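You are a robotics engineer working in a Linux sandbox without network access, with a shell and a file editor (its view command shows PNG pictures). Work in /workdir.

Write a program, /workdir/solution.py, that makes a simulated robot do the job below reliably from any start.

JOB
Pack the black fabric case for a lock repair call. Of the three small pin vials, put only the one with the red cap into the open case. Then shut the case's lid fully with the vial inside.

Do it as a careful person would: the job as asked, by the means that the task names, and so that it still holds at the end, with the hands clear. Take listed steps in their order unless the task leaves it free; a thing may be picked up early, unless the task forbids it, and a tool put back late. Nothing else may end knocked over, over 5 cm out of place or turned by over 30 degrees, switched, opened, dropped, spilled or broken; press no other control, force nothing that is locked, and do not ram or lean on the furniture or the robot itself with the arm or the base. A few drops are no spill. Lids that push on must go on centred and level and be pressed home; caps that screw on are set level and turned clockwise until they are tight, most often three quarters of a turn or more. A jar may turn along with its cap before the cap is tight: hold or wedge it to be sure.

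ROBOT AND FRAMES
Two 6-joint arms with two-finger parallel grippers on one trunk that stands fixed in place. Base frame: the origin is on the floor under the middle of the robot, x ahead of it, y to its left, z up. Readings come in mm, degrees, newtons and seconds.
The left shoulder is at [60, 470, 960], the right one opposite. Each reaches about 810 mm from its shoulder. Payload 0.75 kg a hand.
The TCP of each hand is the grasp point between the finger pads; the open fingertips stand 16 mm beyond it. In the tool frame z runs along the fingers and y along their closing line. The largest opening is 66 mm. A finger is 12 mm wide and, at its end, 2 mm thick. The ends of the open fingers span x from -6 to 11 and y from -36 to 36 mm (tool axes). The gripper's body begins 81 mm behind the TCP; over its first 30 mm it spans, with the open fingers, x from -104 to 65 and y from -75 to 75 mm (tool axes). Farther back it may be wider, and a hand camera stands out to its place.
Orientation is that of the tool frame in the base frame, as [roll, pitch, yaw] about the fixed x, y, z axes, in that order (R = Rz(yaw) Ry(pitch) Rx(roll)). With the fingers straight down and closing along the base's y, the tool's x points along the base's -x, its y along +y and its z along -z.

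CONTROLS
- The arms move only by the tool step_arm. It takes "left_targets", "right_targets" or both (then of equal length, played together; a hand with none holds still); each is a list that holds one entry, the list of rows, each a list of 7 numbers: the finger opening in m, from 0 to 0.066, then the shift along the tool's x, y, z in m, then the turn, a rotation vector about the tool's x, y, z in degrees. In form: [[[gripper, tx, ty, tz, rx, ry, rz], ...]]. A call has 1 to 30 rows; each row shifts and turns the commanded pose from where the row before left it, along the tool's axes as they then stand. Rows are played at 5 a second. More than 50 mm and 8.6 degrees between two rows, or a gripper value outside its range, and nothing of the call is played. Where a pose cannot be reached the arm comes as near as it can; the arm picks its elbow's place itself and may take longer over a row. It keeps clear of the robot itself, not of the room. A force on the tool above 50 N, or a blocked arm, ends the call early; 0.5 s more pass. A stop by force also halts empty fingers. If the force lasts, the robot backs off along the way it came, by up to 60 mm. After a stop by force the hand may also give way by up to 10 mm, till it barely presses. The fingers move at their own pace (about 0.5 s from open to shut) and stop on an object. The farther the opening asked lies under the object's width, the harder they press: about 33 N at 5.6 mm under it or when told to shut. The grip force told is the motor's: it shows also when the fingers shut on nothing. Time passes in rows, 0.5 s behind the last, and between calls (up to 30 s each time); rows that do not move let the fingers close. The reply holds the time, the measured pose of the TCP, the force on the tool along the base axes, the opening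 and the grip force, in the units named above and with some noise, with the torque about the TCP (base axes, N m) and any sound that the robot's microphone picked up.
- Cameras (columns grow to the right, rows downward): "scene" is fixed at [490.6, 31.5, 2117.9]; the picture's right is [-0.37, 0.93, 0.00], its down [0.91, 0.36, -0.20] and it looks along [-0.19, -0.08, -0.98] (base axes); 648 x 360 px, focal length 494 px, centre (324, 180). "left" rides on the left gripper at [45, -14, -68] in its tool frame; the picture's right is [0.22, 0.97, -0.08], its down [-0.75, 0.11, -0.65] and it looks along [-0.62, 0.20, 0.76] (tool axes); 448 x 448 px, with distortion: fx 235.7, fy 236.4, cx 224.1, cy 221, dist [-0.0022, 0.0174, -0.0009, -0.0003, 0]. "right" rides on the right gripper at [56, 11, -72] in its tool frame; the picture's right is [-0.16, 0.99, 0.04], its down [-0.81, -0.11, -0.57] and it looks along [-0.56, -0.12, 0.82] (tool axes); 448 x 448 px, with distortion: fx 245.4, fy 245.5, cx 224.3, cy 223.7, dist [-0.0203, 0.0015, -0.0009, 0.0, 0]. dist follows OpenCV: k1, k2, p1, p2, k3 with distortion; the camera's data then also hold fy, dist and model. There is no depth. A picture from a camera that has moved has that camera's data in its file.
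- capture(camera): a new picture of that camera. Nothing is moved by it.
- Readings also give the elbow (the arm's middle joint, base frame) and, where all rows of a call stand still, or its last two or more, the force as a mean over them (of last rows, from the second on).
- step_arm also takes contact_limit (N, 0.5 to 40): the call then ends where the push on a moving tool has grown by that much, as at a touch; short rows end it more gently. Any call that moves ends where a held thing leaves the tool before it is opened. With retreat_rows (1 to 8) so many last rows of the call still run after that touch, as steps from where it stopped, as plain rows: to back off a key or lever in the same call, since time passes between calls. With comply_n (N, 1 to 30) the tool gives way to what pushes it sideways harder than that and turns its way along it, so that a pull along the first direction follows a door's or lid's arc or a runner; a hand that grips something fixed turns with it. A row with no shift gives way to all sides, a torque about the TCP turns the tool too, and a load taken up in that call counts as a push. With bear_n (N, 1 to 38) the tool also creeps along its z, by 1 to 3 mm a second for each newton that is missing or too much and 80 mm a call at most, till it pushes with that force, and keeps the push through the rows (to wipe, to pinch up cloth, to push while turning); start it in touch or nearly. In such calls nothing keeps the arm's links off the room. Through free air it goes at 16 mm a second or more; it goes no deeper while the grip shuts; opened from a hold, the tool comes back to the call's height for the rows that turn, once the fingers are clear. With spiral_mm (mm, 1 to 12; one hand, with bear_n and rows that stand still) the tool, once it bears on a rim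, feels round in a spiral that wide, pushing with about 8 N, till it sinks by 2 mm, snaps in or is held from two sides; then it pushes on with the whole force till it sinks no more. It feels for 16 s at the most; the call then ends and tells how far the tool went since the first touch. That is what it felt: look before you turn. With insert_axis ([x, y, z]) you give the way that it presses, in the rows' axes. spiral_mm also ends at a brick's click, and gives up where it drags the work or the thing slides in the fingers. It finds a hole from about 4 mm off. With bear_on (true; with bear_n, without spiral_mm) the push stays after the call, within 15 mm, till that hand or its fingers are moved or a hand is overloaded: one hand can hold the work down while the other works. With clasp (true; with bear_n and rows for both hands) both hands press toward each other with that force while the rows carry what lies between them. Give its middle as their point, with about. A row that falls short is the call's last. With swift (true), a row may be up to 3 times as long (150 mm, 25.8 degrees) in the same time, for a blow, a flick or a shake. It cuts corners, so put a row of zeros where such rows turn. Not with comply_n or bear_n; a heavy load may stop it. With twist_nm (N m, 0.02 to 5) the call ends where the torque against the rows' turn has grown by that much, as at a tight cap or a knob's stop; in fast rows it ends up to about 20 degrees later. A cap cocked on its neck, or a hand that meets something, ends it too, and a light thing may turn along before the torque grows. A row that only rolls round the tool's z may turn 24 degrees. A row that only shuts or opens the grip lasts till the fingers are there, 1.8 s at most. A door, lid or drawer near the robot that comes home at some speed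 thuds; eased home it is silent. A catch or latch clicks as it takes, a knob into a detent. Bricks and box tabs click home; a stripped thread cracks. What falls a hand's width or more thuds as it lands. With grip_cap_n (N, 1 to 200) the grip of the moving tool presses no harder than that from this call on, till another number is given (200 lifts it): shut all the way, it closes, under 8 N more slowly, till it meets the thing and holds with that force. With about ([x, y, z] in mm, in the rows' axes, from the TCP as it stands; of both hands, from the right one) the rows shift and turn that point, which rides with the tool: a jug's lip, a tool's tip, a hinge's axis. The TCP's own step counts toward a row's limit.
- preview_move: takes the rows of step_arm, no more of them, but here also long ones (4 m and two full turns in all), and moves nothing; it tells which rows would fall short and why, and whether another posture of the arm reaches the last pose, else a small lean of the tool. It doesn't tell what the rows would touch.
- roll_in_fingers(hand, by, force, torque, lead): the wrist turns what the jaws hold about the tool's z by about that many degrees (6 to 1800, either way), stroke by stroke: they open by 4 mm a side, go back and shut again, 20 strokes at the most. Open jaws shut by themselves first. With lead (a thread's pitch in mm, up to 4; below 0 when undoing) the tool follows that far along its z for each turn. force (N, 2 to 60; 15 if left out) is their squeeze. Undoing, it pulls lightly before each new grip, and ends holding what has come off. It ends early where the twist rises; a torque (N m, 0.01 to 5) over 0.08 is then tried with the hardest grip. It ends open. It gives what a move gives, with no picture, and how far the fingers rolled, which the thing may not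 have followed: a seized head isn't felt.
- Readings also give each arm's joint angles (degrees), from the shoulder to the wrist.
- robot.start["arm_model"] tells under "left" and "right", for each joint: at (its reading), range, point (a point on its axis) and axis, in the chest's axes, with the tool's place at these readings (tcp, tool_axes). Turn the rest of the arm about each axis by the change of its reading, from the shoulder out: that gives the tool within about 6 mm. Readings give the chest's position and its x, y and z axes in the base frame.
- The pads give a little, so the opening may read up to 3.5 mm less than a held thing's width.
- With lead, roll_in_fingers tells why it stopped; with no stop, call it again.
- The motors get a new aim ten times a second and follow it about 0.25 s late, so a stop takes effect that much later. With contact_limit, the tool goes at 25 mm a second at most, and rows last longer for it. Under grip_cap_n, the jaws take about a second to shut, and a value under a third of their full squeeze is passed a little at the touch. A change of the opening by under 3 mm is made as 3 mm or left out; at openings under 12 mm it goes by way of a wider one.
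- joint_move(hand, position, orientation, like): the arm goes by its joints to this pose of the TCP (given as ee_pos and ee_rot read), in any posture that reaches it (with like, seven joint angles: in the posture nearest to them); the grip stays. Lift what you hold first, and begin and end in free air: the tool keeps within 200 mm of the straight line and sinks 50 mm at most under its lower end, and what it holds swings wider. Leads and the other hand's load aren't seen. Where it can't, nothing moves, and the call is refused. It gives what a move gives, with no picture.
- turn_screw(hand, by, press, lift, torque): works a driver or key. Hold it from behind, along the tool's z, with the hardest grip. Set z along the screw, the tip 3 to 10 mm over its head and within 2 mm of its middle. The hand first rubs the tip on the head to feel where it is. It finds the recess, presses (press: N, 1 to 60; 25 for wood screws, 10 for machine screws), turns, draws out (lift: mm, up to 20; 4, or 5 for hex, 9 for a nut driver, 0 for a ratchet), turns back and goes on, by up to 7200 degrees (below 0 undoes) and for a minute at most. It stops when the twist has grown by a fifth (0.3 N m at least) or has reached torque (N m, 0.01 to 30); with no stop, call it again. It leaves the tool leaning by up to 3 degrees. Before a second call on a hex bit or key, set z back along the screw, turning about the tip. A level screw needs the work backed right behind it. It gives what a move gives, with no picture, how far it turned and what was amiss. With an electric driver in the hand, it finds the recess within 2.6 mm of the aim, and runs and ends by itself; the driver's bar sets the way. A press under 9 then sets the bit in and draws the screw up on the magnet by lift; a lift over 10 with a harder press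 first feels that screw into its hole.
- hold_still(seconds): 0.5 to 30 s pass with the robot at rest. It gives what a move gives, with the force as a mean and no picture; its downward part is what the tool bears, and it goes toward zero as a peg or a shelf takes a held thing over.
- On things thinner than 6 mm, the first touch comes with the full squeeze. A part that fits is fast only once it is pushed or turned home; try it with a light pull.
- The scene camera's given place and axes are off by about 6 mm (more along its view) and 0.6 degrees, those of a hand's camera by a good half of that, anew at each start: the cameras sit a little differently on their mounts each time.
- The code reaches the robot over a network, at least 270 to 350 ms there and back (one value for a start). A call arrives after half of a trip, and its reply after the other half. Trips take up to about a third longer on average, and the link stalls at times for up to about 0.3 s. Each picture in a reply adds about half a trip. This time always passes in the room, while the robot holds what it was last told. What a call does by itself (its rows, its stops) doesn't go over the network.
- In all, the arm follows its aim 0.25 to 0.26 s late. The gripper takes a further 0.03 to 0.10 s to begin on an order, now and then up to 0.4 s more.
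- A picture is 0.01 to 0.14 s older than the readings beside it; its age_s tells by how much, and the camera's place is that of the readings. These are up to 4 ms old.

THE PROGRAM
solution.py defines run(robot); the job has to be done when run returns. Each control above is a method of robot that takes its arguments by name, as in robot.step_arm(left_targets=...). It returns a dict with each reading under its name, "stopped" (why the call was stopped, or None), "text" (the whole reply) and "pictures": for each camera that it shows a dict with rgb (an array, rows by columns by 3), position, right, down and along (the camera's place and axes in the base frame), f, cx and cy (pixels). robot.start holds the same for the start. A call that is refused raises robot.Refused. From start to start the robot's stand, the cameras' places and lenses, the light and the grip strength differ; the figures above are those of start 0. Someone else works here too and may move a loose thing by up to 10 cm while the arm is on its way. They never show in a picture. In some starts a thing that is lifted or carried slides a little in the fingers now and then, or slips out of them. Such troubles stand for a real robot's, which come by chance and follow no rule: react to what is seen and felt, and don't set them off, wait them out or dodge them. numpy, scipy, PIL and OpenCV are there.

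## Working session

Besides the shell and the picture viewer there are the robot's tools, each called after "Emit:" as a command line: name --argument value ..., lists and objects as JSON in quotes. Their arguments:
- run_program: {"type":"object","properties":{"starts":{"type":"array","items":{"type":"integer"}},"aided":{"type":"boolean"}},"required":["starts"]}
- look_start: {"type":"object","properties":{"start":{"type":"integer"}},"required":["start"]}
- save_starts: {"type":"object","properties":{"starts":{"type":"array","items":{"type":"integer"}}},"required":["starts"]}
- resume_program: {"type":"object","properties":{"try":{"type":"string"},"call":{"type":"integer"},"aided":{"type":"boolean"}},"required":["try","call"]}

Start 0 reads:
time_s: 0.0
left_ee_pos: [300.3, 470.5, 1157.4]
left_ee_rot: [-179.9, -0.4, 179.9]
left_wrist_force: [-0.4, -0.9, -0.5]
left_moment: [-0.03, 0.05, -0.01]
left_grip_width: 66.0
left_gripper_force: 0.1
left_joint angles: [-0.1, -19.3, 0.0, 91.0, 0.1, 108.8, -0.2]
left_elbow: [17.0, 470.0, 1263.0]
right_ee_pos: [300.7, -469.7, 1158.0]
right_ee_rot: [179.9, -0.3, -180.0]
right_wrist_force: [0.8, 0.8, -0.4]
right_moment: [0.03, 0.06, 0.02]
right_grip_width: 66.0
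right_gripper_force: 0.0
right_joint angles: [0.0, -19.3, 0.0, 90.8, 0.2, 108.8, 0.0]
right_elbow: [17.2, -470.0, 1263.0]
chest position: [0.2, -0.0, 960.1]
chest axes: [[1.0, 0.0, 0.0], [0.0, 1.0, 0.0], [0.0, 0.0, 1.0]]
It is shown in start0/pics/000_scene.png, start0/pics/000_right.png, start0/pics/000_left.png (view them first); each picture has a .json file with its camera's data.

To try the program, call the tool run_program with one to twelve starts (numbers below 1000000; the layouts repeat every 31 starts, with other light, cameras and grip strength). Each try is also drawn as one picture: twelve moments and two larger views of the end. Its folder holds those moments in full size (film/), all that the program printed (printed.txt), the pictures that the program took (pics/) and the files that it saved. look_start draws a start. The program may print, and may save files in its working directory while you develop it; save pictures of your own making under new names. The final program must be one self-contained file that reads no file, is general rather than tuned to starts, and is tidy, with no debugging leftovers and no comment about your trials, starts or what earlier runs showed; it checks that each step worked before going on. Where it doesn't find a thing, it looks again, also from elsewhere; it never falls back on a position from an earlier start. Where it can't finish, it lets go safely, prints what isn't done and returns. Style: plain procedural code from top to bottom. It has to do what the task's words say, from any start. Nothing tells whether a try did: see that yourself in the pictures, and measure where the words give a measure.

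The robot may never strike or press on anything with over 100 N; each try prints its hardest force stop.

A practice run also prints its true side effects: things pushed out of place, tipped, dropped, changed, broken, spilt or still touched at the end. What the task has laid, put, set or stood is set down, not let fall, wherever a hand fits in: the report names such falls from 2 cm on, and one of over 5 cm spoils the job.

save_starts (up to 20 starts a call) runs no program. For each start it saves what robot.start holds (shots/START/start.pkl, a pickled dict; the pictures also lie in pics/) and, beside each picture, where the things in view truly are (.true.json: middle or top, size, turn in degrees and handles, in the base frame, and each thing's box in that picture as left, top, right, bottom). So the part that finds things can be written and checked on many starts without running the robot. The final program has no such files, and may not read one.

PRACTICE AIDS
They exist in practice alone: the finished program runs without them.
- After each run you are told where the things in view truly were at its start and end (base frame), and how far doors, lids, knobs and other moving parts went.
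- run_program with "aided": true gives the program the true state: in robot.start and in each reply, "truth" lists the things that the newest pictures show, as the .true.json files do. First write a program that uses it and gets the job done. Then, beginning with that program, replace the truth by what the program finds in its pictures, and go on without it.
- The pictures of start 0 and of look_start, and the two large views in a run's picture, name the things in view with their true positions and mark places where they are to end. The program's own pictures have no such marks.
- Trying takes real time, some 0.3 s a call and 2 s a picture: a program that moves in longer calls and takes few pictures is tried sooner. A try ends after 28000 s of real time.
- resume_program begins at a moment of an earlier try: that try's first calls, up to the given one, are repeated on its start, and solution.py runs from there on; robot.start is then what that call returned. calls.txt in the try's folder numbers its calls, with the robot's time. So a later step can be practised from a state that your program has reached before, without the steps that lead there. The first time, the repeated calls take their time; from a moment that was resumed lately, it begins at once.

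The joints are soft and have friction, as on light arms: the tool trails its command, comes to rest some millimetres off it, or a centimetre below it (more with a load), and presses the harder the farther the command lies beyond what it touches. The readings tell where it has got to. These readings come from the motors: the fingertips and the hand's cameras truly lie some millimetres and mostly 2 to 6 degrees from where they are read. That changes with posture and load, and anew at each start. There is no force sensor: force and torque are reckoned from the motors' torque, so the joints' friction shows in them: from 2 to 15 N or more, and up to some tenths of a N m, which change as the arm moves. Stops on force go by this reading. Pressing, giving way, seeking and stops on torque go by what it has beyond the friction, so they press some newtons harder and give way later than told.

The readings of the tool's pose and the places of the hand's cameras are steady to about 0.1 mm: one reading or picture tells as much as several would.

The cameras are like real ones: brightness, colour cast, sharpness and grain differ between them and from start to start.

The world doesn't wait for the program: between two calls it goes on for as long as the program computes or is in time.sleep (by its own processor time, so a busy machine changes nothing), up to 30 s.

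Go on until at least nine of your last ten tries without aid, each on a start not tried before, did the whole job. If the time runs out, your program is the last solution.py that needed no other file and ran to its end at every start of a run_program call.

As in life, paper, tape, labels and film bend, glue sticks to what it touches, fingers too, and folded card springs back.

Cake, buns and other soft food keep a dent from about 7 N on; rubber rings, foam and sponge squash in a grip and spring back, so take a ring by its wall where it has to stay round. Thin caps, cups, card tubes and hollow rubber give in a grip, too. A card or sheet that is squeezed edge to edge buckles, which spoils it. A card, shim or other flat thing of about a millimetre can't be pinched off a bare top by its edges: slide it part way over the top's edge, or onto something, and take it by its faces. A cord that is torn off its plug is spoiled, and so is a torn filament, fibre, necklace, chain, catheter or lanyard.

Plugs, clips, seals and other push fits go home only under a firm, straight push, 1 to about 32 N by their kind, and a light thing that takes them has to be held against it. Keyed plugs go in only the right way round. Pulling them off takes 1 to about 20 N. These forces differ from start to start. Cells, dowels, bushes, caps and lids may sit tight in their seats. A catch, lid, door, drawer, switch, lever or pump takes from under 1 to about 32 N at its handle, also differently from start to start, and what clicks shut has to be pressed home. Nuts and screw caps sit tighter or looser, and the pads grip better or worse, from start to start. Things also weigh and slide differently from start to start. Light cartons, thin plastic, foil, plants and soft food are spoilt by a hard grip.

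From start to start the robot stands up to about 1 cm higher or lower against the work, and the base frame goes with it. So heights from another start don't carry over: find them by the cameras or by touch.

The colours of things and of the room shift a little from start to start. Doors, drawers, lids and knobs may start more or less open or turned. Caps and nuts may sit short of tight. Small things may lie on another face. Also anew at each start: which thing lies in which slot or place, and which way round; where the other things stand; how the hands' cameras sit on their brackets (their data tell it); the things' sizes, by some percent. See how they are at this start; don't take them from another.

```bash
cd /workdir; ls -laR . | head -50; cat start0/pics/*.json; nproc; free -g; python3 -c "import cv2, scipy, numpy; print(cv2.__version__, scipy.__version__, numpy.__version__)"; python3 --version; pip list 2>/dev/null
```

```text
.:
total 16
drwxr-xr-x  4 agent agent 4096 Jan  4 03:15 .
drwxr-xr-x 22 root  root  4096 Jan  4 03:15 ..
drwxr-xr-x  2 agent agent 4096 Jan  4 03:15 pics
drwxr-xr-x  3 agent agent 4096 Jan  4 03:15 start0

./pics:
total 8
drwxr-xr-x 2 agent agent 4096 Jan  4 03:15 .
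drwxr-xr-x 4 agent agent 4096 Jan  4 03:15 ..

./start0:
total 12
drwxr-xr-x 3 agent agent 4096 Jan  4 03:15 .
drwxr-xr-x 4 agent agent 4096 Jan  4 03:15 ..
drwxr-xr-x 2 agent agent 4096 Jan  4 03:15 pics

./start0/pics:
total 764
drwxr-xr-x 2 agent agent   4096 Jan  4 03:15 .
drwxr-xr-x 3 agent agent   4096 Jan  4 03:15 ..
-rw-r--r-- 1 agent agent    273 Jan  1  1970 000_left.json
-rw-r--r-- 1 agent agent 201868 Jan  1  1970 000_left.png
-rw-r--r-- 1 agent agent    275 Jan  1  1970 000_right.json
-rw-r--r-- 1 agent agent 208381 Jan  1  1970 000_right.png
-rw-r--r-- 1 agent agent    193 Jan  1  1970 000_scene.json
-rw-r--r-- 1 agent agent 344604 Jan  1  1970 000_scene.png
{"position": [255.5, 455.2, 1224.5], "right": [-0.2134, 0.9733, 0.0849], "down": [0.7578, 0.11, 0.6432], "along": [0.6167, 0.2015, -0.761], "f": 235.7, "cx": 224.1, "cy": 221.0, "fy": 236.4, "dist": [-0.0022, 0.0174, -0.0009, -0.0003, 0], "model": "radial", "age_s": 0.044}{"position": [243.8, -458.8, 1229.2], "right": [0.1641, 0.9858, -0.0345], "down": [0.8179, -0.1164, 0.5635], "along": [0.5514, -0.1206, -0.8255], "f": 245.4, "cx": 224.3, "cy": 223.7, "fy": 245.5, "dist": [-0.0203, 0.0015, -0.0009, 0.0, 0], "model": "radial", "age_s": 0.022}{"position": [490.6, 31.5, 2117.9], "right": [-0.3691, 0.9294, 0.0], "down": [0.9099, 0.3613, -0.204], "along": [-0.1896, -0.0753, -0.979], "f": 494.5, "cx": 324.0, "cy": 180.0, "age_s": 0.052}2
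               total        used        free      shared  buff/cache   available
Mem:               3           0           3           0           0           3
Swap:              0           0           0
4.12.0 1.16.1 2.3.5
Python 3.13.15
```

View /workdir/start0/pics/000_scene.png

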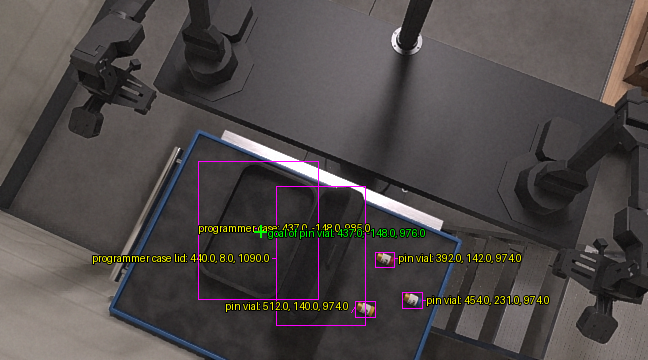

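View /workdir/start0/pics/000_right.png

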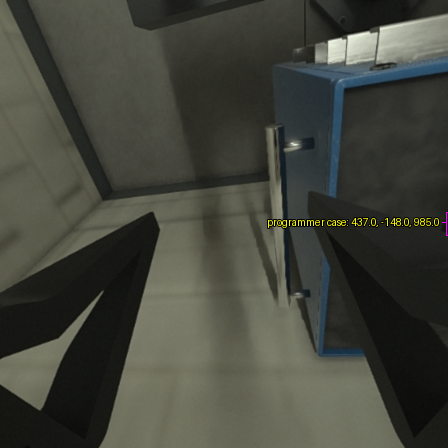

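View /workdir/start0/pics/000_left.png

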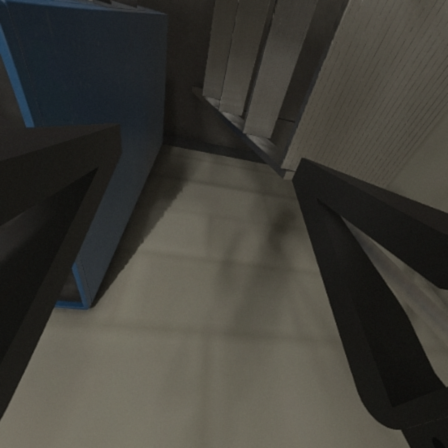

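Emit:
save_starts --starts '[0,1,2,3,4,5,6,7,8,9,10,11,12,13,14,15,16,17,18,19]'

```text
shots/0: start.pkl, pics/000_scene.true.json, pics/000_right.true.json, pics/000_left.true.json
shots/1: start.pkl, pics/000_scene.true.json, pics/000_right.true.json, pics/000_left.true.json
shots/2: start.pkl, pics/000_scene.true.json, pics/000_right.true.json, pics/000_left.true.json
shots/3: start.pkl, pics/000_scene.true.json, pics/000_right.true.json, pics/000_left.true.json
shots/4: start.pkl, pics/000_scene.true.json, pics/000_right.true.json, pics/000_left.true.json
shots/5: start.pkl, pics/000_scene.true.json, pics/000_right.true.json, pics/000_left.true.json
shots/6: start.pkl, pics/000_scene.true.json, pics/000_right.true.json, pics/000_left.true.json
shots/7: start.pkl, pics/000_scene.true.json, pics/000_right.true.json, pics/000_left.true.json
shots/8: start.pkl, pics/000_scene.true.json, pics/000_right.true.json, pics/000_left.true.json
shots/9: start.pkl, pics/000_scene.true.json, pics/000_right.true.json, pics/000_left.true.json
shots/10: start.pkl, pics/000_scene.true.json, pics/000_right.true.json, pics/000_left.true.json
shots/11: start.pkl, pics/000_scene.true.json, pics/000_right.true.json, pics/000_left.true.json
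shots/12: start.pkl, pics/000_scene.true.json, pics/000_right.true.json, pics/000_left.true.json
shots/13: start.pkl, pics/000_scene.true.json, pics/000_right.true.json, pics/000_left.true.json
shots/14: start.pkl, pics/000_scene.true.json, pics/000_right.true.json, pics/000_left.true.json
shots/15: start.pkl, pics/000_scene.true.json, pics/000_right.true.json, pics/000_left.true.json
shots/16: start.pkl, pics/000_scene.true.json, pics/000_right.true.json, pics/000_left.true.json
shots/17: start.pkl, pics/000_scene.true.json, pics/000_right.true.json, pics/000_left.true.json
shots/18: start.pkl, pics/000_scene.true.json, pics/000_right.true.json, pics/000_left.true.json
shots/19: start.pkl, pics/000_scene.true.json, pics/000_right.true.json, pics/000_left.true.json
```

```bash
cd /workdir; ls -R shots | head -30; cat shots/0/pics/*scene*.true.json
```

```text
shots:
0
1
10
11
12
13
14
15
16
17
18
19
2
3
4
5
6
7
8
9

shots/0:
pics
start.pkl

shots/0/pics:
000_left.json
000_left.png
000_left.true.json
{"time_s": 0.0, "things": [{"name": "pin vial", "centre": [392.0, 142.0, 974.0], "size": [22.0, 22.0, 39.0], "yaw": -1.0, "tilt": 90, "foot_top_z": [960.0, 989.0], "box": [375, 252, 394, 267]}, {"name": "programmer case", "top": [437.0, -148.0, 976.0], "size": [230.0, 160.0], "yaw": -1.0}, {"name": "programmer case lid", "centre": [440.0, 8.0, 1090.0], "handles": [[440.0, 26.0, 1194.0]], "moves": "turns", "axis": [-1.0, 0.02, 0.0], "pivot": [439.0, -50.0, 1007.0], "now": 110.0, "shut_open": [0.0, 110.0], "box": [276, 186, 365, 325]}, {"name": "pin vial", "centre": [454.0, 231.0, 974.0], "size": [22.0, 22.0, 39.0], "yaw": -1.0, "tilt": 90, "foot_top_z": [960.0, 989.0], "box": [402, 292, 422, 308]}, {"name": "programmer case", "centre": [437.0, -148.0, 985.0], "size": [280.0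, 196.0, 42.0], "yaw": -1.0, "tilt": 0, "foot_top_z": [964.0, 1006.0], "box": [198, 161, 318, 299]}, {"name": "pin vial", "centre": [512.0, 140.0, 974.0], "size": [22.0, 22.0, 39.0], "yaw": -1.0, "tilt": 90, "foot_top_z": [960.0, 989.0], "box": [355, 301, 375, 317]}]}
```

Emit:
save_starts --starts '[20,21,22,23,24,25,26,27,28,29,30,31,32,33,34,35,36,37,38,39]'

```text
shots/20: start.pkl, pics/000_scene.true.json, pics/000_right.true.json, pics/000_left.true.json
shots/21: start.pkl, pics/000_scene.true.json, pics/000_right.true.json, pics/000_left.true.json
shots/22: start.pkl, pics/000_scene.true.json, pics/000_right.true.json, pics/000_left.true.json
shots/23: start.pkl, pics/000_scene.true.json, pics/000_right.true.json, pics/000_left.true.json
shots/24: start.pkl, pics/000_scene.true.json, pics/000_right.true.json, pics/000_left.true.json
shots/25: start.pkl, pics/000_scene.true.json, pics/000_right.true.json, pics/000_left.true.json
shots/26: start.pkl, pics/000_scene.true.json, pics/000_right.true.json, pics/000_left.true.json
shots/27: start.pkl, pics/000_scene.true.json, pics/000_right.true.json, pics/000_left.true.json
shots/28: start.pkl, pics/000_scene.true.json, pics/000_right.true.json, pics/000_left.true.json
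shots/29: start.pkl, pics/000_scene.true.json, pics/000_right.true.json, pics/000_left.true.json
shots/30: start.pkl, pics/000_scene.true.json, pics/000_right.true.json, pics/000_left.true.json
shots/31: start.pkl, pics/000_scene.true.json, pics/000_right.true.json, pics/000_left.true.json
shots/32: start.pkl, pics/000_scene.true.json, pics/000_right.true.json, pics/000_left.true.json
shots/33: start.pkl, pics/000_scene.true.json, pics/000_right.true.json, pics/000_left.true.json
shots/34: start.pkl, pics/000_scene.true.json, pics/000_right.true.json, pics/000_left.true.json
shots/35: start.pkl, pics/000_scene.true.json, pics/000_right.true.json, pics/000_left.true.json
shots/36: start.pkl, pics/000_scene.true.json, pics/000_right.true.json, pics/000_left.true.json
shots/37: start.pkl, pics/000_scene.true.json, pics/000_right.true.json, pics/000_left.true.json
shots/38: start.pkl, pics/000_scene.true.json, pics/000_right.true.json, pics/000_left.true.json
shots/39: start.pkl, pics/000_scene.true.json, pics/000_right.true.json, pics/000_left.true.json
```

```bash
cd /workdir; cat > summ.py <<'E'
import json,pickle,glob,os
import numpy as np
for s in sorted(int(x) for x in os.listdir('shots')):
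    t=json.load(open(f'shots/{s}/pics/000_scene.true.json'))['things']
    c=json.load(open(f'shots/{s}/pics/000_scene.json'))
    print(s,'cam',c['position'],c['along'],c['f'])
    for th in t:
        print('    ',{k:v for k,v in th.items() if k not in('box','moves')})
E
python3 summ.py | head -150
python3 -c "
import pickle
d=pickle.load(open('shots/0/start.pkl','rb'))
for k,v in d.items():
    if k!='pictures': print(k,repr(v))
for k,v in d['pictures'].items(): print(k,{a:(b if a!='rgb' else b.shape) for a,b in v.items()})
"
```

```text
0 cam [490.6, 31.5, 2117.9] [-0.1896, -0.0753, -0.979] 494.5
     {'name': 'pin vial', 'centre': [392.0, 142.0, 974.0], 'size': [22.0, 22.0, 39.0], 'yaw': -1.0, 'tilt': 90, 'foot_top_z': [960.0, 989.0]}
     {'name': 'programmer case', 'top': [437.0, -148.0, 976.0], 'size': [230.0, 160.0], 'yaw': -1.0}
     {'name': 'programmer case lid', 'centre': [440.0, 8.0, 1090.0], 'handles': [[440.0, 26.0, 1194.0]], 'axis': [-1.0, 0.02, 0.0], 'pivot': [439.0, -50.0, 1007.0], 'now': 110.0, 'shut_open': [0.0, 110.0]}
     {'name': 'pin vial', 'centre': [454.0, 231.0, 974.0], 'size': [22.0, 22.0, 39.0], 'yaw': -1.0, 'tilt': 90, 'foot_top_z': [960.0, 989.0]}
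     {'name': 'programmer case', 'centre': [437.0, -148.0, 985.0], 'size': [280.0, 196.0, 42.0], 'yaw': -1.0, 'tilt': 0, 'foot_top_z': [964.0, 1006.0]}
     {'name': 'pin vial', 'centre': [512.0, 140.0, 974.0], 'size': [22.0, 22.0, 39.0], 'yaw': -1.0, 'tilt': 90, 'foot_top_z': [960.0, 989.0]}
1 cam [531.9, 53.2, 2107.4] [-0.2321, 0.0225, -0.9724] 494.5
     {'name': 'pin vial', 'centre': [380.0, 291.0, 978.0], 'size': [22.0, 22.0, 39.0], 'yaw': -4.0, 'tilt': 90, 'foot_top_z': [964.0, 993.0]}
     {'name': 'programmer case', 'top': [409.0, -2.0, 980.0], 'size': [230.0, 160.0], 'yaw': -4.0}
     {'name': 'programmer case lid', 'centre': [420.0, 154.0, 1094.0], 'handles': [[421.0, 171.0, 1198.0]], 'axis': [-1.0, 0.07, 0.0], 'pivot': [416.0, 96.0, 1010.0], 'now': 110.0, 'shut_open': [0.0, 110.0]}
     {'name': 'pin vial', 'centre': [446.0, 376.0, 978.0], 'size': [22.0, 22.0, 39.0], 'yaw': -4.0, 'tilt': 90, 'foot_top_z': [964.0, 993.0]}
     {'name': 'pin vial', 'centre': [500.0, 282.0, 978.0], 'size': [22.0, 22.0, 39.0], 'yaw': -4.0, 'tilt': 90, 'foot_top_z': [964.0, 993.0]}
2 cam [534.3, -171.3, 2147.1] [-0.0827, 0.2123, -0.9737] 494.5
     {'name': 'pin vial', 'centre': [546.0, 243.0, 966.0], 'size': [23.0, 23.0, 43.0], 'yaw': -3.0, 'tilt': 90, 'foot_top_z': [951.0, 981.0]}
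     {'name': 'programmer case', 'top': [580.0, -51.0, 967.0], 'size': [230.0, 160.0], 'yaw': -3.0}
     {'name': 'programmer case lid', 'centre': [588.0, 92.0, 1089.0], 'handles': [[588.0, 94.0, 1194.0]], 'axis': [-1.0, 0.05, 0.0], 'pivot': [585.0, 47.0, 997.0], 'now': 101.6, 'shut_open': [0.0, 110.0]}
     {'name': 'pin vial', 'centre': [611.0, 329.0, 966.0], 'size': [23.0, 23.0, 43.0], 'yaw': -3.0, 'tilt': 90, 'foot_top_z': [951.0, 981.0]}
3 cam [481.8, 43.7, 2126.7] [-0.1354, -0.056, -0.9892] 494.5
     {'name': 'pin vial', 'centre': [418.0, 169.0, 977.0], 'size': [24.0, 24.0, 38.0], 'yaw': 3.0, 'tilt': 0, 'foot_top_z': [958.0, 996.0]}
     {'name': 'programmer case', 'top': [482.0, -98.0, 970.0], 'size': [230.0, 160.0], 'yaw': 3.0}
     {'name': 'programmer case lid', 'centre': [474.0, 58.0, 1084.0], 'handles': [[473.0, 75.0, 1188.0]], 'axis': [-1.0, -0.05, 0.0], 'pivot': [477.0, 0.0, 1000.0], 'now': 110.0, 'shut_open': [0.0, 110.0]}
     {'name': 'pin vial', 'centre': [473.0, 262.0, 977.0], 'size': [24.0, 24.0, 38.0], 'yaw': 3.0, 'tilt': 0, 'foot_top_z': [958.0, 996.0]}
     {'name': 'pin vial', 'centre': [538.0, 176.0, 977.0], 'size': [24.0, 24.0, 38.0], 'yaw': 3.0, 'tilt': 0, 'foot_top_z': [958.0, 996.0]}
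4 cam [444.4, -326.5, 2078.9] [-0.1393, 0.3198, -0.9372] 494.5
     {'name': 'pin vial', 'centre': [416.0, 179.0, 980.0], 'size': [23.0, 23.0, 41.0], 'yaw': -6.0, 'tilt': 90, 'foot_top_z': [965.0, 995.0]}
     {'name': 'programmer case', 'top': [435.0, -114.0, 981.0], 'size': [230.0, 160.0], 'yaw': -6.0}
     {'name': 'programmer case lid', 'centre': [451.0, 31.0, 1101.0], 'handles': [[452.0, 38.0, 1206.0]], 'axis': [-0.99, 0.11, 0.0], 'pivot': [446.0, -17.0, 1012.0], 'now': 104.1, 'shut_open': [0.0, 110.0]}
     {'name': 'pin vial', 'centre': [485.0, 263.0, 980.0], 'size': [23.0, 23.0, 41.0], 'yaw': -6.0, 'tilt': 90, 'foot_top_z': [965.0, 995.0]}
     {'name': 'programmer case', 'centre': [435.0, -114.0, 990.0], 'size': [280.0, 196.0, 42.0], 'yaw': -6.0, 'tilt': 0, 'foot_top_z': [969.0, 1011.0]}
     {'name': 'pin vial', 'centre': [536.0, 167.0, 980.0], 'size': [23.0, 23.0, 41.0], 'yaw': -6.0, 'tilt': 90, 'foot_top_z': [965.0, 995.0]}
5 cam [601.9, 25.5, 2126.0] [-0.2059, 0.0673, -0.9763] 494.5
     {'name': 'pin vial', 'centre': [446.0, 187.0, 979.0], 'size': [22.0, 22.0, 40.0], 'yaw': 1.0, 'tilt': 90, 'foot_top_z': [965.0, 993.0]}
     {'name': 'programmer case', 'top': [503.0, -102.0, 981.0], 'size': [230.0, 160.0], 'yaw': 1.0}
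     {'name': 'programmer case lid', 'centre': [499.0, 47.0, 1099.0], 'handles': [[499.0, 57.0, 1204.0]], 'axis': [-1.0, -0.02, 0.0], 'pivot': [501.0, -4.0, 1011.0], 'now': 105.6, 'shut_open': [0.0, 110.0]}
     {'name': 'pin vial', 'centre': [504.0, 279.0, 979.0], 'size': [22.0, 22.0, 40.0], 'yaw': 1.0, 'tilt': 90, 'foot_top_z': [965.0, 993.0]}
     {'name': 'pin vial', 'centre': [566.0, 190.0, 979.0], 'size': [22.0, 22.0, 40.0], 'yaw': 1.0, 'tilt': 90, 'foot_top_z': [965.0, 993.0]}
6 cam [530.5, -196.4, 2106.0] [-0.1712, 0.1728, -0.97] 494.5
     {'name': 'pin vial', 'centre': [467.0, 158.0, 962.0], 'size': [23.0, 23.0, 44.0], 'yaw': -2.0, 'tilt': 90, 'foot_top_z': [947.0, 977.0]}
     {'name': 'programmer case', 'top': [506.0, -135.0, 964.0], 'size': [230.0, 160.0], 'yaw': -2.0}
     {'name': 'programmer case lid', 'centre': [512.0, 20.0, 1078.0], 'handles': [[513.0, 38.0, 1182.0]], 'axis': [-1.0, 0.04, 0.0], 'pivot': [510.0, -37.0, 994.0], 'now': 110.0, 'shut_open': [0.0, 110.0]}
     {'name': 'pin vial', 'centre': [530.0, 246.0, 962.0], 'size': [23.0, 23.0, 44.0], 'yaw': -2.0, 'tilt': 90, 'foot_top_z': [947.0, 977.0]}
     {'name': 'programmer case', 'centre': [506.0, -135.0, 973.0], 'size': [280.0, 196.0, 42.0], 'yaw': -2.0, 'tilt': 0, 'foot_top_z': [952.0, 994.0]}
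7 cam [19.5, -93.3, 2069.2] [0.3709, 0.096, -0.9237] 494.5
     {'name': 'pin vial', 'centre': [355.0, 279.0, 974.0], 'size': [23.0, 23.0, 43.0], 'yaw': 4.0, 'tilt': 90, 'foot_top_z': [959.0, 989.0]}
     {'name': 'programmer case', 'top': [425.0, -9.0, 976.0], 'size': [230.0, 160.0], 'yaw': 4.0}
     {'name': 'programmer case lid', 'centre': [414.0, 141.0, 1094.0], 'handles': [[414.0, 151.0, 1199.0]], 'axis': [-1.0, -0.07, 0.0], 'pivot': [418.0, 89.0, 1006.0], 'now': 105.9, 'shut_open': [0.0, 110.0]}
     {'name': 'pin vial', 'centre': [408.0, 373.0, 974.0], 'size': [23.0, 23.0, 43.0], 'yaw': 4.0, 'tilt': 90, 'foot_top_z': [959.0, 989.0]}
     {'name': 'pin vial', 'centre': [474.0, 287.0, 974.0], 'size': [23.0, 23.0, 43.0], 'yaw': 4.0, 'tilt': 90, 'foot_top_z': [959.0, 989.0]}
8 cam [232.8, -158.1, 2109.5] [0.1129, 0.2051, -0.9722] 494.5
     {'name': 'pin vial', 'centre': [402.0, 228.0, 972.0], 'size': [24.0, 24.0, 40.0], 'yaw': 6.0, 'tilt': 90, 'foot_top_z': [957.0, 988.0]}
     {'name': 'programmer case', 'top': [484.0, -54.0, 973.0], 'size': [230.0, 160.0], 'yaw': 6.0}
     {'name': 'programmer case lid', 'centre': [467.0, 101.0, 1087.0], 'handles': [[464.0, 118.0, 1191.0]], 'axis': [-0.99, -0.11, 0.0], 'pivot': [473.0, 43.0, 1004.0], 'now': 110.0, 'shut_open': [0.0, 110.0]}
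     {'name': 'pin vial', 'centre': [452.0, 325.0, 972.0], 'size': [24.0, 24.0, 40.0], 'yaw': 6.0, 'tilt': 90, 'foot_top_z': [957.0, 988.0]}
     {'name': 'pin vial', 'centre': [521.0, 242.0, 972.0], 'size': [24.0, 24.0, 40.0], 'yaw': 6.0, 'tilt': 90, 'foot_top_z': [957.0, 988.0]}
9 cam [287.6, -12.1, 2136.4] [0.0549, -0.0011, -0.9985] 494.5
     {'name': 'pin vial', 'centre': [404.0, 180.0, 976.0], 'size': [22.0, 22.0, 44.0], 'yaw': 4.0, 'tilt': 90, 'foot_top_z': [961.0, 990.0]}
     {'name': 'programmer case', 'top': [473.0, -108.0, 977.0], 'size': [230.0, 160.0], 'yaw': 4.0}
     {'name': 'programmer case lid', 'centre': [463.0, 47.0, 1091.0], 'handles': [[462.0, 65.0, 1195.0]], 'axis': [-1.0, -0.07, 0.0], 'pivot': [467.0, -10.0, 1008.0], 'now': 110.0, 'shut_open': [0.0, 110.0]}
     {'name': 'pin vial', 'centre': [457.0, 274.0, 976.0], 'size': [22.0, 22.0, 44.0], 'yaw': 4.0, 'tilt': 90, 'foot_top_z': [961.0, 990.0]}
     {'name': 'pin vial', 'centre': [523.0, 188.0, 976.0], 'size': [22.0, 22.0, 44.0], 'yaw': 4.0, 'tilt': 90, 'foot_top_z': [961.0, 990.0]}
     {'name': 'programmer case', 'centre': [473.0, -108.0, 986.0], 'size': [280.0, 196.0, 42.0], 'yaw': 4.0, 'tilt': 0, 'foot_top_z': [965.0, 1007.0]}
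10 cam [447.8, 88.8, 2133.5] [-0.1015, -0.0407, -0.994] 494.5
     {'name': 'pin vial', 'centre': [455.0, 269.0, 972.0], 'size': [21.0, 21.0, 41.0], 'yaw': -3.0, 'tilt': 90, 'foot_top_z': [958.0, 986.0]}
     {'name': 'programmer case', 'top': [490.0, -23.0, 974.0], 'size': [230.0, 160.0], 'yaw': -3.0}
     {'name': 'programmer case lid', 'centre': [498.0, 124.0, 1093.0], 'handles': [[498.0, 132.0, 1199.0]], 'axis': [-1.0, 0.05, 0.0], 'pivot': [495.0, 74.0, 1005.0], 'now': 104.8, 'shut_open': [0.0, 110.0]}
     {'name': 'pin vial', 'centre': [520.0, 356.0, 972.0], 'size': [21.0, 21.0, 41.0], 'yaw': -3.0, 'tilt': 90, 'foot_top_z': [958.0, 986.0]}
     {'name': 'pin vial', 'centre': [575.0, 263.0, 972.0], 'size': [21.0, 21.0, 41.0], 'yaw': -3.0, 'tilt': 90, 'foot_top_z': [958.0, 986.0]}
11 cam [581.9, 87.7, 2064.3] [-0.3424, 0.0426, -0.9386] 494.5
     {'name': 'pin vial', 'centre': [350.0, 212.0, 961.0], 'size': [23.0, 23.0, 39.0], 'yaw': 0.0, 'tilt': 90, 'foot_top_z': [946.0, 976.0]}
     {'name': 'programmer case', 'top': [398.0, -78.0, 962.0], 'size': [230.0, 160.0], 'yaw': 0.0}
     {'name': 'programmer case lid', 'centre': [399.0, 78.0, 1077.0], 'handles': [[399.0, 95.0, 1180.0]], 'axis': [-1.0, 0.01, 0.0], 'pivot': [398.0, 20.0, 993.0], 'now': 110.0, 'shut_open': [0.0, 110.0]}
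     {'name': 'pin vial', 'centre': [410.0, 301.0, 961.0], 'size': [23.0, 23.0, 39.0], 'yaw': 0.0, 'tilt': 90, 'foot_top_z': [946.0, 976.0]}
     {'name': 'pin vial', 'centre': [469.0, 211.0, 961.0], 'size': [23.0, 23.0, 39.0], 'yaw': 0.0, 'tilt': 90, 'foot_top_z': [946.0, 976.0]}
     {'name': 'programmer case', 'centre': [398.0, -78.0, 971.0], 'size': [280.0, 196.0, 42.0], 'yaw': 0.0, 'tilt': 0, 'foot_top_z': [950.0, 992.0]}
12 cam [571.6, -78.6, 2128.8] [-0.1582, 0.006, -0.9874] 494.5
     {'name': 'pin vial', 'centre': [476.0, 260.0, 972.0], 'size': [25.0, 25.0, 44.0], 'yaw': 1.0, 'tilt': 90, 'foot_top_z': [955.0, 988.0]}
     {'name': 'programmer case', 'top': [529.0, -31.0, 972.0], 'size': [230.0, 160.0], 'yaw': 1.0}
     {'name': 'programmer case lid', 'centre': [528.0, 124.0, 1086.0], 'handles': [[527.0, 142.0, 1190.0]], 'axis': [-1.0, -0.01, 0.0], 'pivot': [528.0, 67.0, 1003.0], 'now': 110.0, 'shut_open': [0.0, 110.0]}
     {'name': 'pin vial', 'centre': [536.0, 351.0, 972.0], 'size': [25.0, 25.0, 44.0], 'yaw': 1.0, 'tilt': 90, 'foot_top_z': [955.0, 988.0]}
     {'name': 'pin vial', 'centre': [596.0, 261.0, 972.0], 'size': [25.0, 25.0, 44.0], 'yaw': 1.0, 'tilt': 90, 'foot_top_z': [955.0, 988.0]}
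13 cam [592.5, -61.9, 2123.8] [-0.1693, -0.0263, -0.9852] 494.5
     {'name': 'pin vial', 'centre': [474.0, 223.0, 968.0], 'size': [22.0, 22.0, 39.0], 'yaw': 1.0, 'tilt': 90, 'foot_top_z': [954.0, 982.0]}
     {'name': 'programmer case', 'top': [528.0, -66.0, 970.0], 'size': [230.0, 160.0], 'yaw': 1.0}
     {'name': 'programmer case lid', 'centre': [526.0, 90.0, 1084.0], 'handles': [[526.0, 107.0, 1188.0]], 'axis': [-1.0, -0.01, 0.0], 'pivot': [527.0, 32.0, 1000.0], 'now': 110.0, 'shut_open': [0.0, 110.0]}
     {'name': 'pin vial', 'centre': [533.0, 314.0, 968.0], 'size': [22.0, 22.0, 39.0], 'yaw': 1.0, 'tilt': 90, 'foot_top_z': [954.0, 982.0]}
     {'name': 'pin vial', 'centre': [594.0, 225.0, 968.0], 'size': [22.0, 22.0, 39.0], 'yaw': 1.0, 'tilt': 90, 'foot_top_z': [954.0, 982.0]}
14 cam [627.4, -75.4, 2141.1] [-0.1777, -0.0324, -0.9836] 494.5
     {'name': 'pin vial', 'centre': [524.0, 191.0, 965.0], 'size': [25.0, 25.0, 44.0], 'yaw': -5.0, 'tilt': 90, 'foot_top_z': [948.0, 981.0]}
     {'name': 'programmer case', 'top': [550.0, -104.0, 965.0], 'size': [230.0, 160.0], 'yaw': -5.0}
     {'name': 'programmer case lid', 'centre': [562.0, 40.0, 1086.0], 'handles': [[562.0, 44.0, 1191.0]], 'axis': [-1.0, 0.08, 0.0], 'pivot': [558.0, -6.0, 996.0], 'now': 102.7, 'shut_open': [0.0, 110.0]}
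     {'name': 'pin vial', 'centre': [592.0, 276.0, 965.0], 'size': [25.0, 25.0, 44.0], 'yaw': -5.0, 'tilt': 90, 'foot_top_z': [948.0, 981.0]}
15 cam [252.7, -127.7, 2119.7] [0.1185, 0.1814, -0.9763] 494.5
     {'name': 'pin vial', 'centre': [425.0, 221.0, 977.0], 'size': [25.0, 25.0, 41.0], 'yaw': 6.0, 'tilt': 0, 'foot_top_z': [956.0, 997.0]}
     {'name': 'programmer case', 'top': [506.0, -42.0, 968.0], 'size': [230.0, 160.0], 'yaw': 6.0}
     {'name': 'programmer case lid', 'centre': [488.0, 113.0, 1083.0], 'handles': [[486.0, 131.0, 1186.0]], 'axis': [-0.99, -0.11, 0.0], 'pivot': [495.0, 56.0, 999.0], 'now': 110.0, 'shut_open': [0.0, 110.0]}
     {'name': 'pin vial', 'centre': [475.0, 317.0, 977.0], 'size': [25.0, 25.0, 41.0], 'yaw': 6.0, 'tilt': 0, 'foot_top_z': [956.0, 997.0]}
     {'name': 'pin vial', 'centre': [545.0, 235.0, 977.0], 'size': [25.0, 25.0, 41.0], 'yaw': 6.0, 'tilt': 0, 'foot_top_z': [956.0, 997.0]}
16 cam [50.3, 76.2, 2083.8] [0.2732, -0.1034, -0.9564] 494.5
     {'name': 'pin vial', 'centre': [384.0, 183.0, 972.0], 'size': [22.0, 22.0, 38.0], 'yaw': -5.0, 'tilt': 90, 'foot_top_z': [958.0, 986.0]}
     {'name': 'programmer case', 'top': [407.0, -109.0, 974.0], 'size': [230.0, 160.0], 'yaw': -5.0}
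     {'name': 'programmer case lid', 'centre': [421.0, 46.0, 1088.0], 'handles': [[423.0, 63.0, 1192.0]], 'axis': [-1.0, 0.09, 0.0], 'pivot': [416.0, -12.0, 1004.0], 'now': 110.0, 'shut_open': [0.0, 110.0]}
     {'name': 'pin vial', 'centre': [452.0, 267.0, 972.0], 'size': [22.0, 22.0, 38.0], 'yaw': -5.0, 'tilt': 90, 'foot_top_z': [958.0, 986.0]}
     {'name': 'pin vial', 'centre': [504.0, 172.0, 972.0], 'size': [22.0, 22.0, 38.0], 'yaw': -5.0, 'tilt': 90, 'foot_top_z': [958.0, 986.0]}
     {'name': 'programmer case', 'centre': [407.0, -109.0, 983.0], 'size': [280.0, 196.0, 42.0], 'yaw': -5.0, 'tilt': 0, 'foot_top_z': [962.0, 1004.0]}
17 cam [345.3, 71.1, 2129.7] [-0.0458, -0.0701, -0.9965] 494.5
     {'name': 'pin vial', 'centre': [378.0, 198.0, 974.0], 'size': [22.0, 22.0, 41.0], 'yaw': 5.0, 'tilt': 90, 'foot_top_z': [959.0, 988.0]}
     {'name': 'programmer case', 'top': [454.0, -87.0, 976.0], 'size': [230.0, 160.0], 'yaw': 5.0}
     {'name': 'programmer case lid', 'centre': [440.0, 68.0, 1090.0], 'handles': [[438.0, 86.0, 1194.0]], 'axis': [-1.0, -0.09, 0.0], 'pivot': [445.0, 11.0, 1006.0], 'now': 110.0, 'shut_open': [0.0, 110.0]}
     {'name': 'pin vial', 'centre': [430.0, 293.0, 974.0], 'size': [22.0, 22.0, 41.0], 'yaw': 5.0, 'tilt': 90, 'foot_top_z': [959.0, 988.0]}
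     {'name': 'pin vial', 'centre': [497.0, 209.0, 974.0], 'size': [22.0, 22.0, 41.0], 'yaw': 5.0, 'tilt': 90, 'foot_top_z': [959.0, 988.0]}
18 cam [320.4, -555.5, 2244.6] [0.0662, 0.0404, -0.997] 494.5
     {'name': 'pin vial', 'centre': [567.0, -438.0, 969.0], 'size': [24.0, 24.0, 43.0], 'yaw': -42.0, 'tilt': 90, 'foot_top_z': [954.0, 985.0]}
     {'name': 'programmer case', 'top': [409.0, -689.0, 970.0], 'size': [230.0, 160.0], 'yaw': -42.0}
     {'name': 'programmer case lid', 'centre': [513.0, -573.0, 1084.0], 'handles': [[525.0, -559.0, 1188.0]], 'axis': [-0.75, 0.67, 0.0], 'pivot': [475.0, -615.0, 1001.0], 'now': 110.0, 'shut_open': [0.0, 110.0]}
     {'name': 'programmer case', 'centre': [409.0, -689.0, 979.0], 'size': [280.0, 196.0, 42.0], 'yaw': -42.0, 'tilt': 0, 'foot_top_z': [958.0, 1000.0]}
     {'name': 'top tool cabinet drawer', 'centre': [455.0, -595.0, 871.0], 'handles': [[333.0, -486.0, 910.0]], 'axis': [-0.75, 0.67, 0.0], 'now': 0.0, 'shut_open': [0.0, 375.0]}
     {'name': 'pin vial', 'centre': [656.0, -518.0, 969.0], 'size': [24.0, 24.0, 43.0], 'yaw': -42.0, 'tilt': 90, 'foot_top_z': [954.0, 985.0]}
     {'name': 'pin vial', 'centre': [671.0, -411.0, 969.0], 'size': [24.0, 24.0, 43.0], 'yaw': -42.0, 'tilt': 90, 'foot_top_z': [954.0, 985.0]}
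     {'name': 'second tool cabinet drawer', 'centre': [455.0, -595.0, 777.0], 'handles': [[333.0, -486.0, 817.0]], 'axis': [-0.75, 0.67, 0.0], 'now': 0.0, 'shut_open': [0.0, 375.0]}
19 cam [462.2, 101.0, 2117.2] [-0.1455, -0.0177, -0.9892] 494.5
     {'name': 'pin vial', 'centre': [364.0, 293.0, 972.0], 'size': [22.0, 22.0, 43.0], 'yaw': 5.0, 'tilt': 90, 'foot_top_z': [958.0, 987.0]}
     {'name': 'programmer case', 'top': [437.0, 7.0, 974.0], 'size': [230.0, 160.0], 'yaw': 5.0}
     {'name': 'programmer case lid', 'centre': [425.0, 156.0, 1092.0], 'handles': [[425.0, 166.0, 1197.0]], 'axis': [-1.0, -0.08, 0.0], 'pivot': [430.0, 104.0, 1005.0], 'now': 105.9, 'shut_open': [0.0, 110.0]}
     {'name': 'pin vial', 'centre': [417.0, 388.0, 972.0], 'size': [22.0, 22.0, 43.0], 'yaw': 5.0, 'tilt': 90, 'foot_top_z': [958.0, 987.0]}
     {'name': 'pin vial', 'centre': [484.0, 303.0, 972.0], 'size': [22.0, 22.0, 43.0], 'yaw': 5.0, 'tilt': 90, 'foot_top_z': [958.0, 987.0]}
20 cam [464.1, -52.9, 2121.5] [-0.0451, 0.0846, -0.9954] 494.5
     {'name': 'pin vial', 'centre': [634.0, 207.0, 976.0], 'size': [22.0, 22.0, 44.0], 'yaw': -38.0, 'tilt': 90, 'foot_top_z': [962.0, 991.0]}
     {'name': 'programmer case', 'top': [493.0, -53.0, 978.0], 'size': [230.0, 160.0], 'yaw': -38.0}
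     {'name': 'programmer case lid', 'centre': [589.0, 69.0, 1092.0], 'handles': [[600.0, 83.0, 1196.0]], 'axis': [-0.79, 0.62, 0.0], 'pivot': [554.0, 24.0, 1009.0], 'now': 110.0, 'shut_open': [0.0, 110.0]}
21 cam [636.3, -45.0, 2092.2] [-0.2978, 0.031, -0.9541] 494.5
     {'name': 'pin vial', 'centre': [406.0, 228.0, 968.0], 'size': [23.0, 23.0, 42.0], 'yaw': 3.0, 'tilt': 90, 'foot_top_z': [953.0, 983.0]}
     {'name': 'programmer case', 'top': [473.0, -59.0, 969.0], 'size': [230.0, 160.0], 'yaw': 3.0}
     {'name': 'programmer case lid', 'centre': [464.0, 96.0, 1083.0], 'handles': [[463.0, 114.0, 1187.0]], 'axis': [-1.0, -0.06, 0.0], 'pivot': [467.0, 38.0, 999.0], 'now': 110.0, 'shut_open': [0.0, 110.0]}
     {'name': 'pin vial', 'centre': [461.0, 321.0, 968.0], 'size': [23.0, 23.0, 42.0], 'yaw': 3.0, 'tilt': 90, 'foot_top_z': [953.0, 983.0]}
     {'name': 'pin vial', 'centre': [526.0, 235.0, 968.0], 'size': [23.0, 23.0, 42.0], 'yaw': 3.0, 'tilt': 90, 'foot_top_z': [953.0, 983.0]}
22 cam [234.0, -7.3, 2128.6] [0.1047, 0.0395, -0.9937] 494.5
     {'name': 'pin vial', 'centre': [407.0, 226.0, 981.0], 'size': [24.0, 24.0, 44.0], 'yaw': -3.0, 'tilt': 90, 'foot_top_z': [965.0, 996.0]}
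     {'name': 'programmer case', 'top': [441.0, -68.0, 981.0], 'size': [230.0, 160.0], 'yaw': -3.0}
     {'name': 'programmer case lid', 'centre': [450.0, 87.0, 1095.0], 'handles': [[451.0, 105.0, 1199.0]], 'axis': [-1.0, 0.05, 0.0], 'pivot': [447.0, 30.0, 1012.0], 'now': 110.0, 'shut_open': [0.0, 110.0]}
     {'name': 'pin vial', 'centre': [472.0, 313.0, 981.0], 'size': [24.0, 24.0, 44.0], 'yaw': -3.0, 'tilt': 90, 'foot_top_z': [965.0, 996.0]}
     {'name': 'pin vial', 'centre': [527.0, 219.0, 981.0], 'size': [24.0, 24.0, 44.0], 'yaw': -3.0, 'tilt': 90, 'foot_top_z': [965.0, 996.0]}
23 cam [483.5, -7.3, 2117.0] [-0.1745, -0.0067, -0.9846] 494.5
     {'name': 'pin vial', 'centre': [404.0, 185.0, 973.0], 'size': [22.0, 22.0, 39.0], 'yaw': -6.0, 'tilt': 90, 'foot_top_z': [959.0, 987.0]}
     {'name': 'programmer case', 'top': [421.0, -108.0, 975.0], 'size': [230.0, 160.0], 'yaw': -6.0}
     {'name': 'programmer case lid', 'centre': [439.0, 46.0, 1089.0], 'handles': [[441.0, 64.0, 1193.0]], 'axis': [-0.99, 0.11, 0.0], 'pivot': [432.0, -11.0, 1005.0], 'now': 110.0, 'shut_open': [0.0, 110.0]}
     {'name': 'pin vial', 'centre': [473.0, 267.0, 973.0], 'size': [22.0, 22.0, 39.0], 'yaw': -6.0, 'tilt': 90, 'foot_top_z': [959.0, 987.0]}
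     {'name': 'pin vial', 'centre': [523.0, 171.0, 973.0], 'size': [22.0, 22.0, 39.0], 'yaw': -6.0, 'tilt': 90, 'foot_top_z': [959.0, 987.0]}
     {'name': 'programmer case', 'centre': [421.0, -108.0, 984.0], 'size': [280.0, 196.0, 42.0], 'yaw': -6.0, 'tilt': 0, 'foot_top_z': [963.0, 1005.0]}
24 cam [441.5, 145.7, 2103.1] [-0.1524, -0.1013, -0.9831] 494.5
stopped None
text 'time_s: 0.0\nleft_ee_pos: [300.3, 470.5, 1157.4]\nleft_ee_rot: [-179.9, -0.4, 179.9]\nleft_wrist_force: [-0.4, -0.9, -0.5]\nleft_moment: [-0.03, 0.05, -0.01]\nleft_grip_width: 66.0\nleft_gripper_force: 0.1\nleft_joint angles: [-0.1, -19.3, 0.0, 91.0, 0.1, 108.8, -0.2]\nleft_elbow: [17.0, 470.0, 1263.0]\nright_ee_pos: [300.7, -469.7, 1158.0]\nright_ee_rot: [179.9, -0.3, -180.0]\nright_wrist_force: [0.8, 0.8, -0.4]\nright_moment: [0.03, 0.06, 0.02]\nright_grip_width: 66.0\nright_gripper_force: 0.0\nright_joint angles: [0.0, -19.3, 0.0, 90.8, 0.2, 108.8, 0.0]\nright_elbow: [17.2, -470.0, 1263.0]\nchest position: [0.2, -0.0, 960.1]\nchest axes: [[1.0, 0.0, 0.0], [0.0, 1.0, 0.0], [0.0, 0.0, 1.0]]'
time_s 0.0
left_ee_pos [300.3, 470.5, 1157.4]
left_ee_rot [-179.9, -0.4, 179.9]
left_wrist_force [-0.4, -0.9, -0.5]
left_moment [-0.03, 0.05, -0.01]
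left_grip_width 66.0
left_gripper_force 0.1
left_joint angles [-0.1, -19.3, 0.0, 91.0, 0.1, 108.8, -0.2]
left_elbow [17.0, 470.0, 1263.0]
right_ee_pos [300.7, -469.7, 1158.0]
right_ee_rot [179.9, -0.3, -180.0]
right_wrist_force [0.8, 0.8, -0.4]
right_moment [0.03, 0.06, 0.02]
right_grip_width 66.0
right_gripper_force 0.0
right_joint angles [0.0, -19.3, 0.0, 90.8, 0.2, 108.8, 0.0]
right_elbow [17.2, -470.0, 1263.0]
chest position [0.2, -0.0, 960.1]
chest axes [[1.0, 0.0, 0.0], [0.0, 1.0, 0.0], [0.0, 0.0, 1.0]]
arm_model {'left': {'at': [-0.12, -19.3, 0.0, 90.99, 0.05, 108.78, -0.21], 'range': [[-175.0, 175.0], [-104.0, 70.0], [0.0, 0.0], [2.0, 178.0], [-175.0, 175.0], [-105.0, 126.0], [-175.0, 175.0]], 'point': [[60.0, 470.0, -48.0], [60.0, 470.0, 0.0], [60.0, 470.0, 0.0], [17.0, 469.9, 302.8], [206.9, 470.3, 365.7], [301.8, 470.5, 397.1], [301.0, 470.4, 292.3]], 'axis': [[0.0, 0.0, -1.0], [-0.0022, 1.0, 0.0], [0.0, 0.0, 0.0], [-0.0022, 1.0, 0.0], [-0.9494, -0.0021, -0.3142], [-0.0019, 1.0, -0.0009], [0.0082, 0.0009, 1.0]], 'slides': [False, False, False, False, False, False, False], 'tcp': [300.3, 470.3, 197.3], 'tool_axes': [[-1.0, 0.0009, 0.0074], [0.0009, 1.0, -0.0009], [-0.0074, -0.0009, -1.0]]}, 'right': {'at': [-0.04, -19.26, 0.0, 90.83, 0.15, 108.79, 0.02], 'range': [[-175.0, 175.0], [-104.0, 70.0], [0.0, 0.0], [2.0, 178.0], [-175.0, 175.0], [-105.0, 126.0], [-175.0, 175.0]], 'point': [[60.0, -470.0, -48.1], [60.0, -470.0, 0.0], [60.0, -470.0, 0.0], [17.3, -470.0, 302.9], [207.0, -470.1, 366.1], [301.9, -470.2, 397.7], [301.2, -469.9, 293.0]], 'axis': [[0.0, 0.0, 1.0], [0.0007, 1.0, 0.0], [0.0, 0.0, 0.0], [0.0007, 1.0, 0.0], [0.9487, -0.0006, 0.3162], [-0.0002, 1.0, 0.0025], [-0.0063, 0.0025, -1.0]], 'slides': [False, False, False, False, False, False, False], 'tcp':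 [300.7, -469.7, 198.0], 'tool_axes': [[-1.0, 0.0009, 0.0055], [0.0009, 1.0, 0.0025], [-0.0055, 0.0025, -1.0]]}}
scene {'position': array([ 490.6,   31.5, 2117.9]), 'right': array([-0.3691,  0.9294,  0.    ]), 'down': array([ 0.9099,  0.3613, -0.204 ]), 'along': array([-0.1896, -0.0753, -0.979 ]), 'f': 494.5, 'cx': 324.0, 'cy': 180.0, 'age_s': 0.052, 'rgb': (360, 648, 3)}
right {'position': array([ 243.8, -458.8, 1229.2]), 'right': array([ 0.1641,  0.9858, -0.0345]), 'down': array([ 0.8179, -0.1164,  0.5635]), 'along': array([ 0.5514, -0.1206, -0.8255]), 'f': 245.4, 'cx': 224.3, 'cy': 223.7, 'fy': 245.5, 'dist': array([-0.0203,  0.0015, -0.0009,  0.    ,  0.    ]), 'model': 'radial', 'age_s': 0.022, 'rgb': (448, 448, 3)}
left {'position': array([ 255.5,  455.2, 1224.5]), 'right': array([-0.2134,  0.9733,  0.0849]), 'down': array([0.7578, 0.11  , 0.6432]), 'along': array([ 0.6167,  0.2015, -0.761 ]), 'f': 235.7, 'cx': 224.1, 'cy': 221.0, 'fy': 236.4, 'dist': array([-0.0022,  0.0174, -0.0009, -0.0003,  0.    ]), 'model': 'radial', 'age_s': 0.044, 'rgb': (448, 448, 3)}
```

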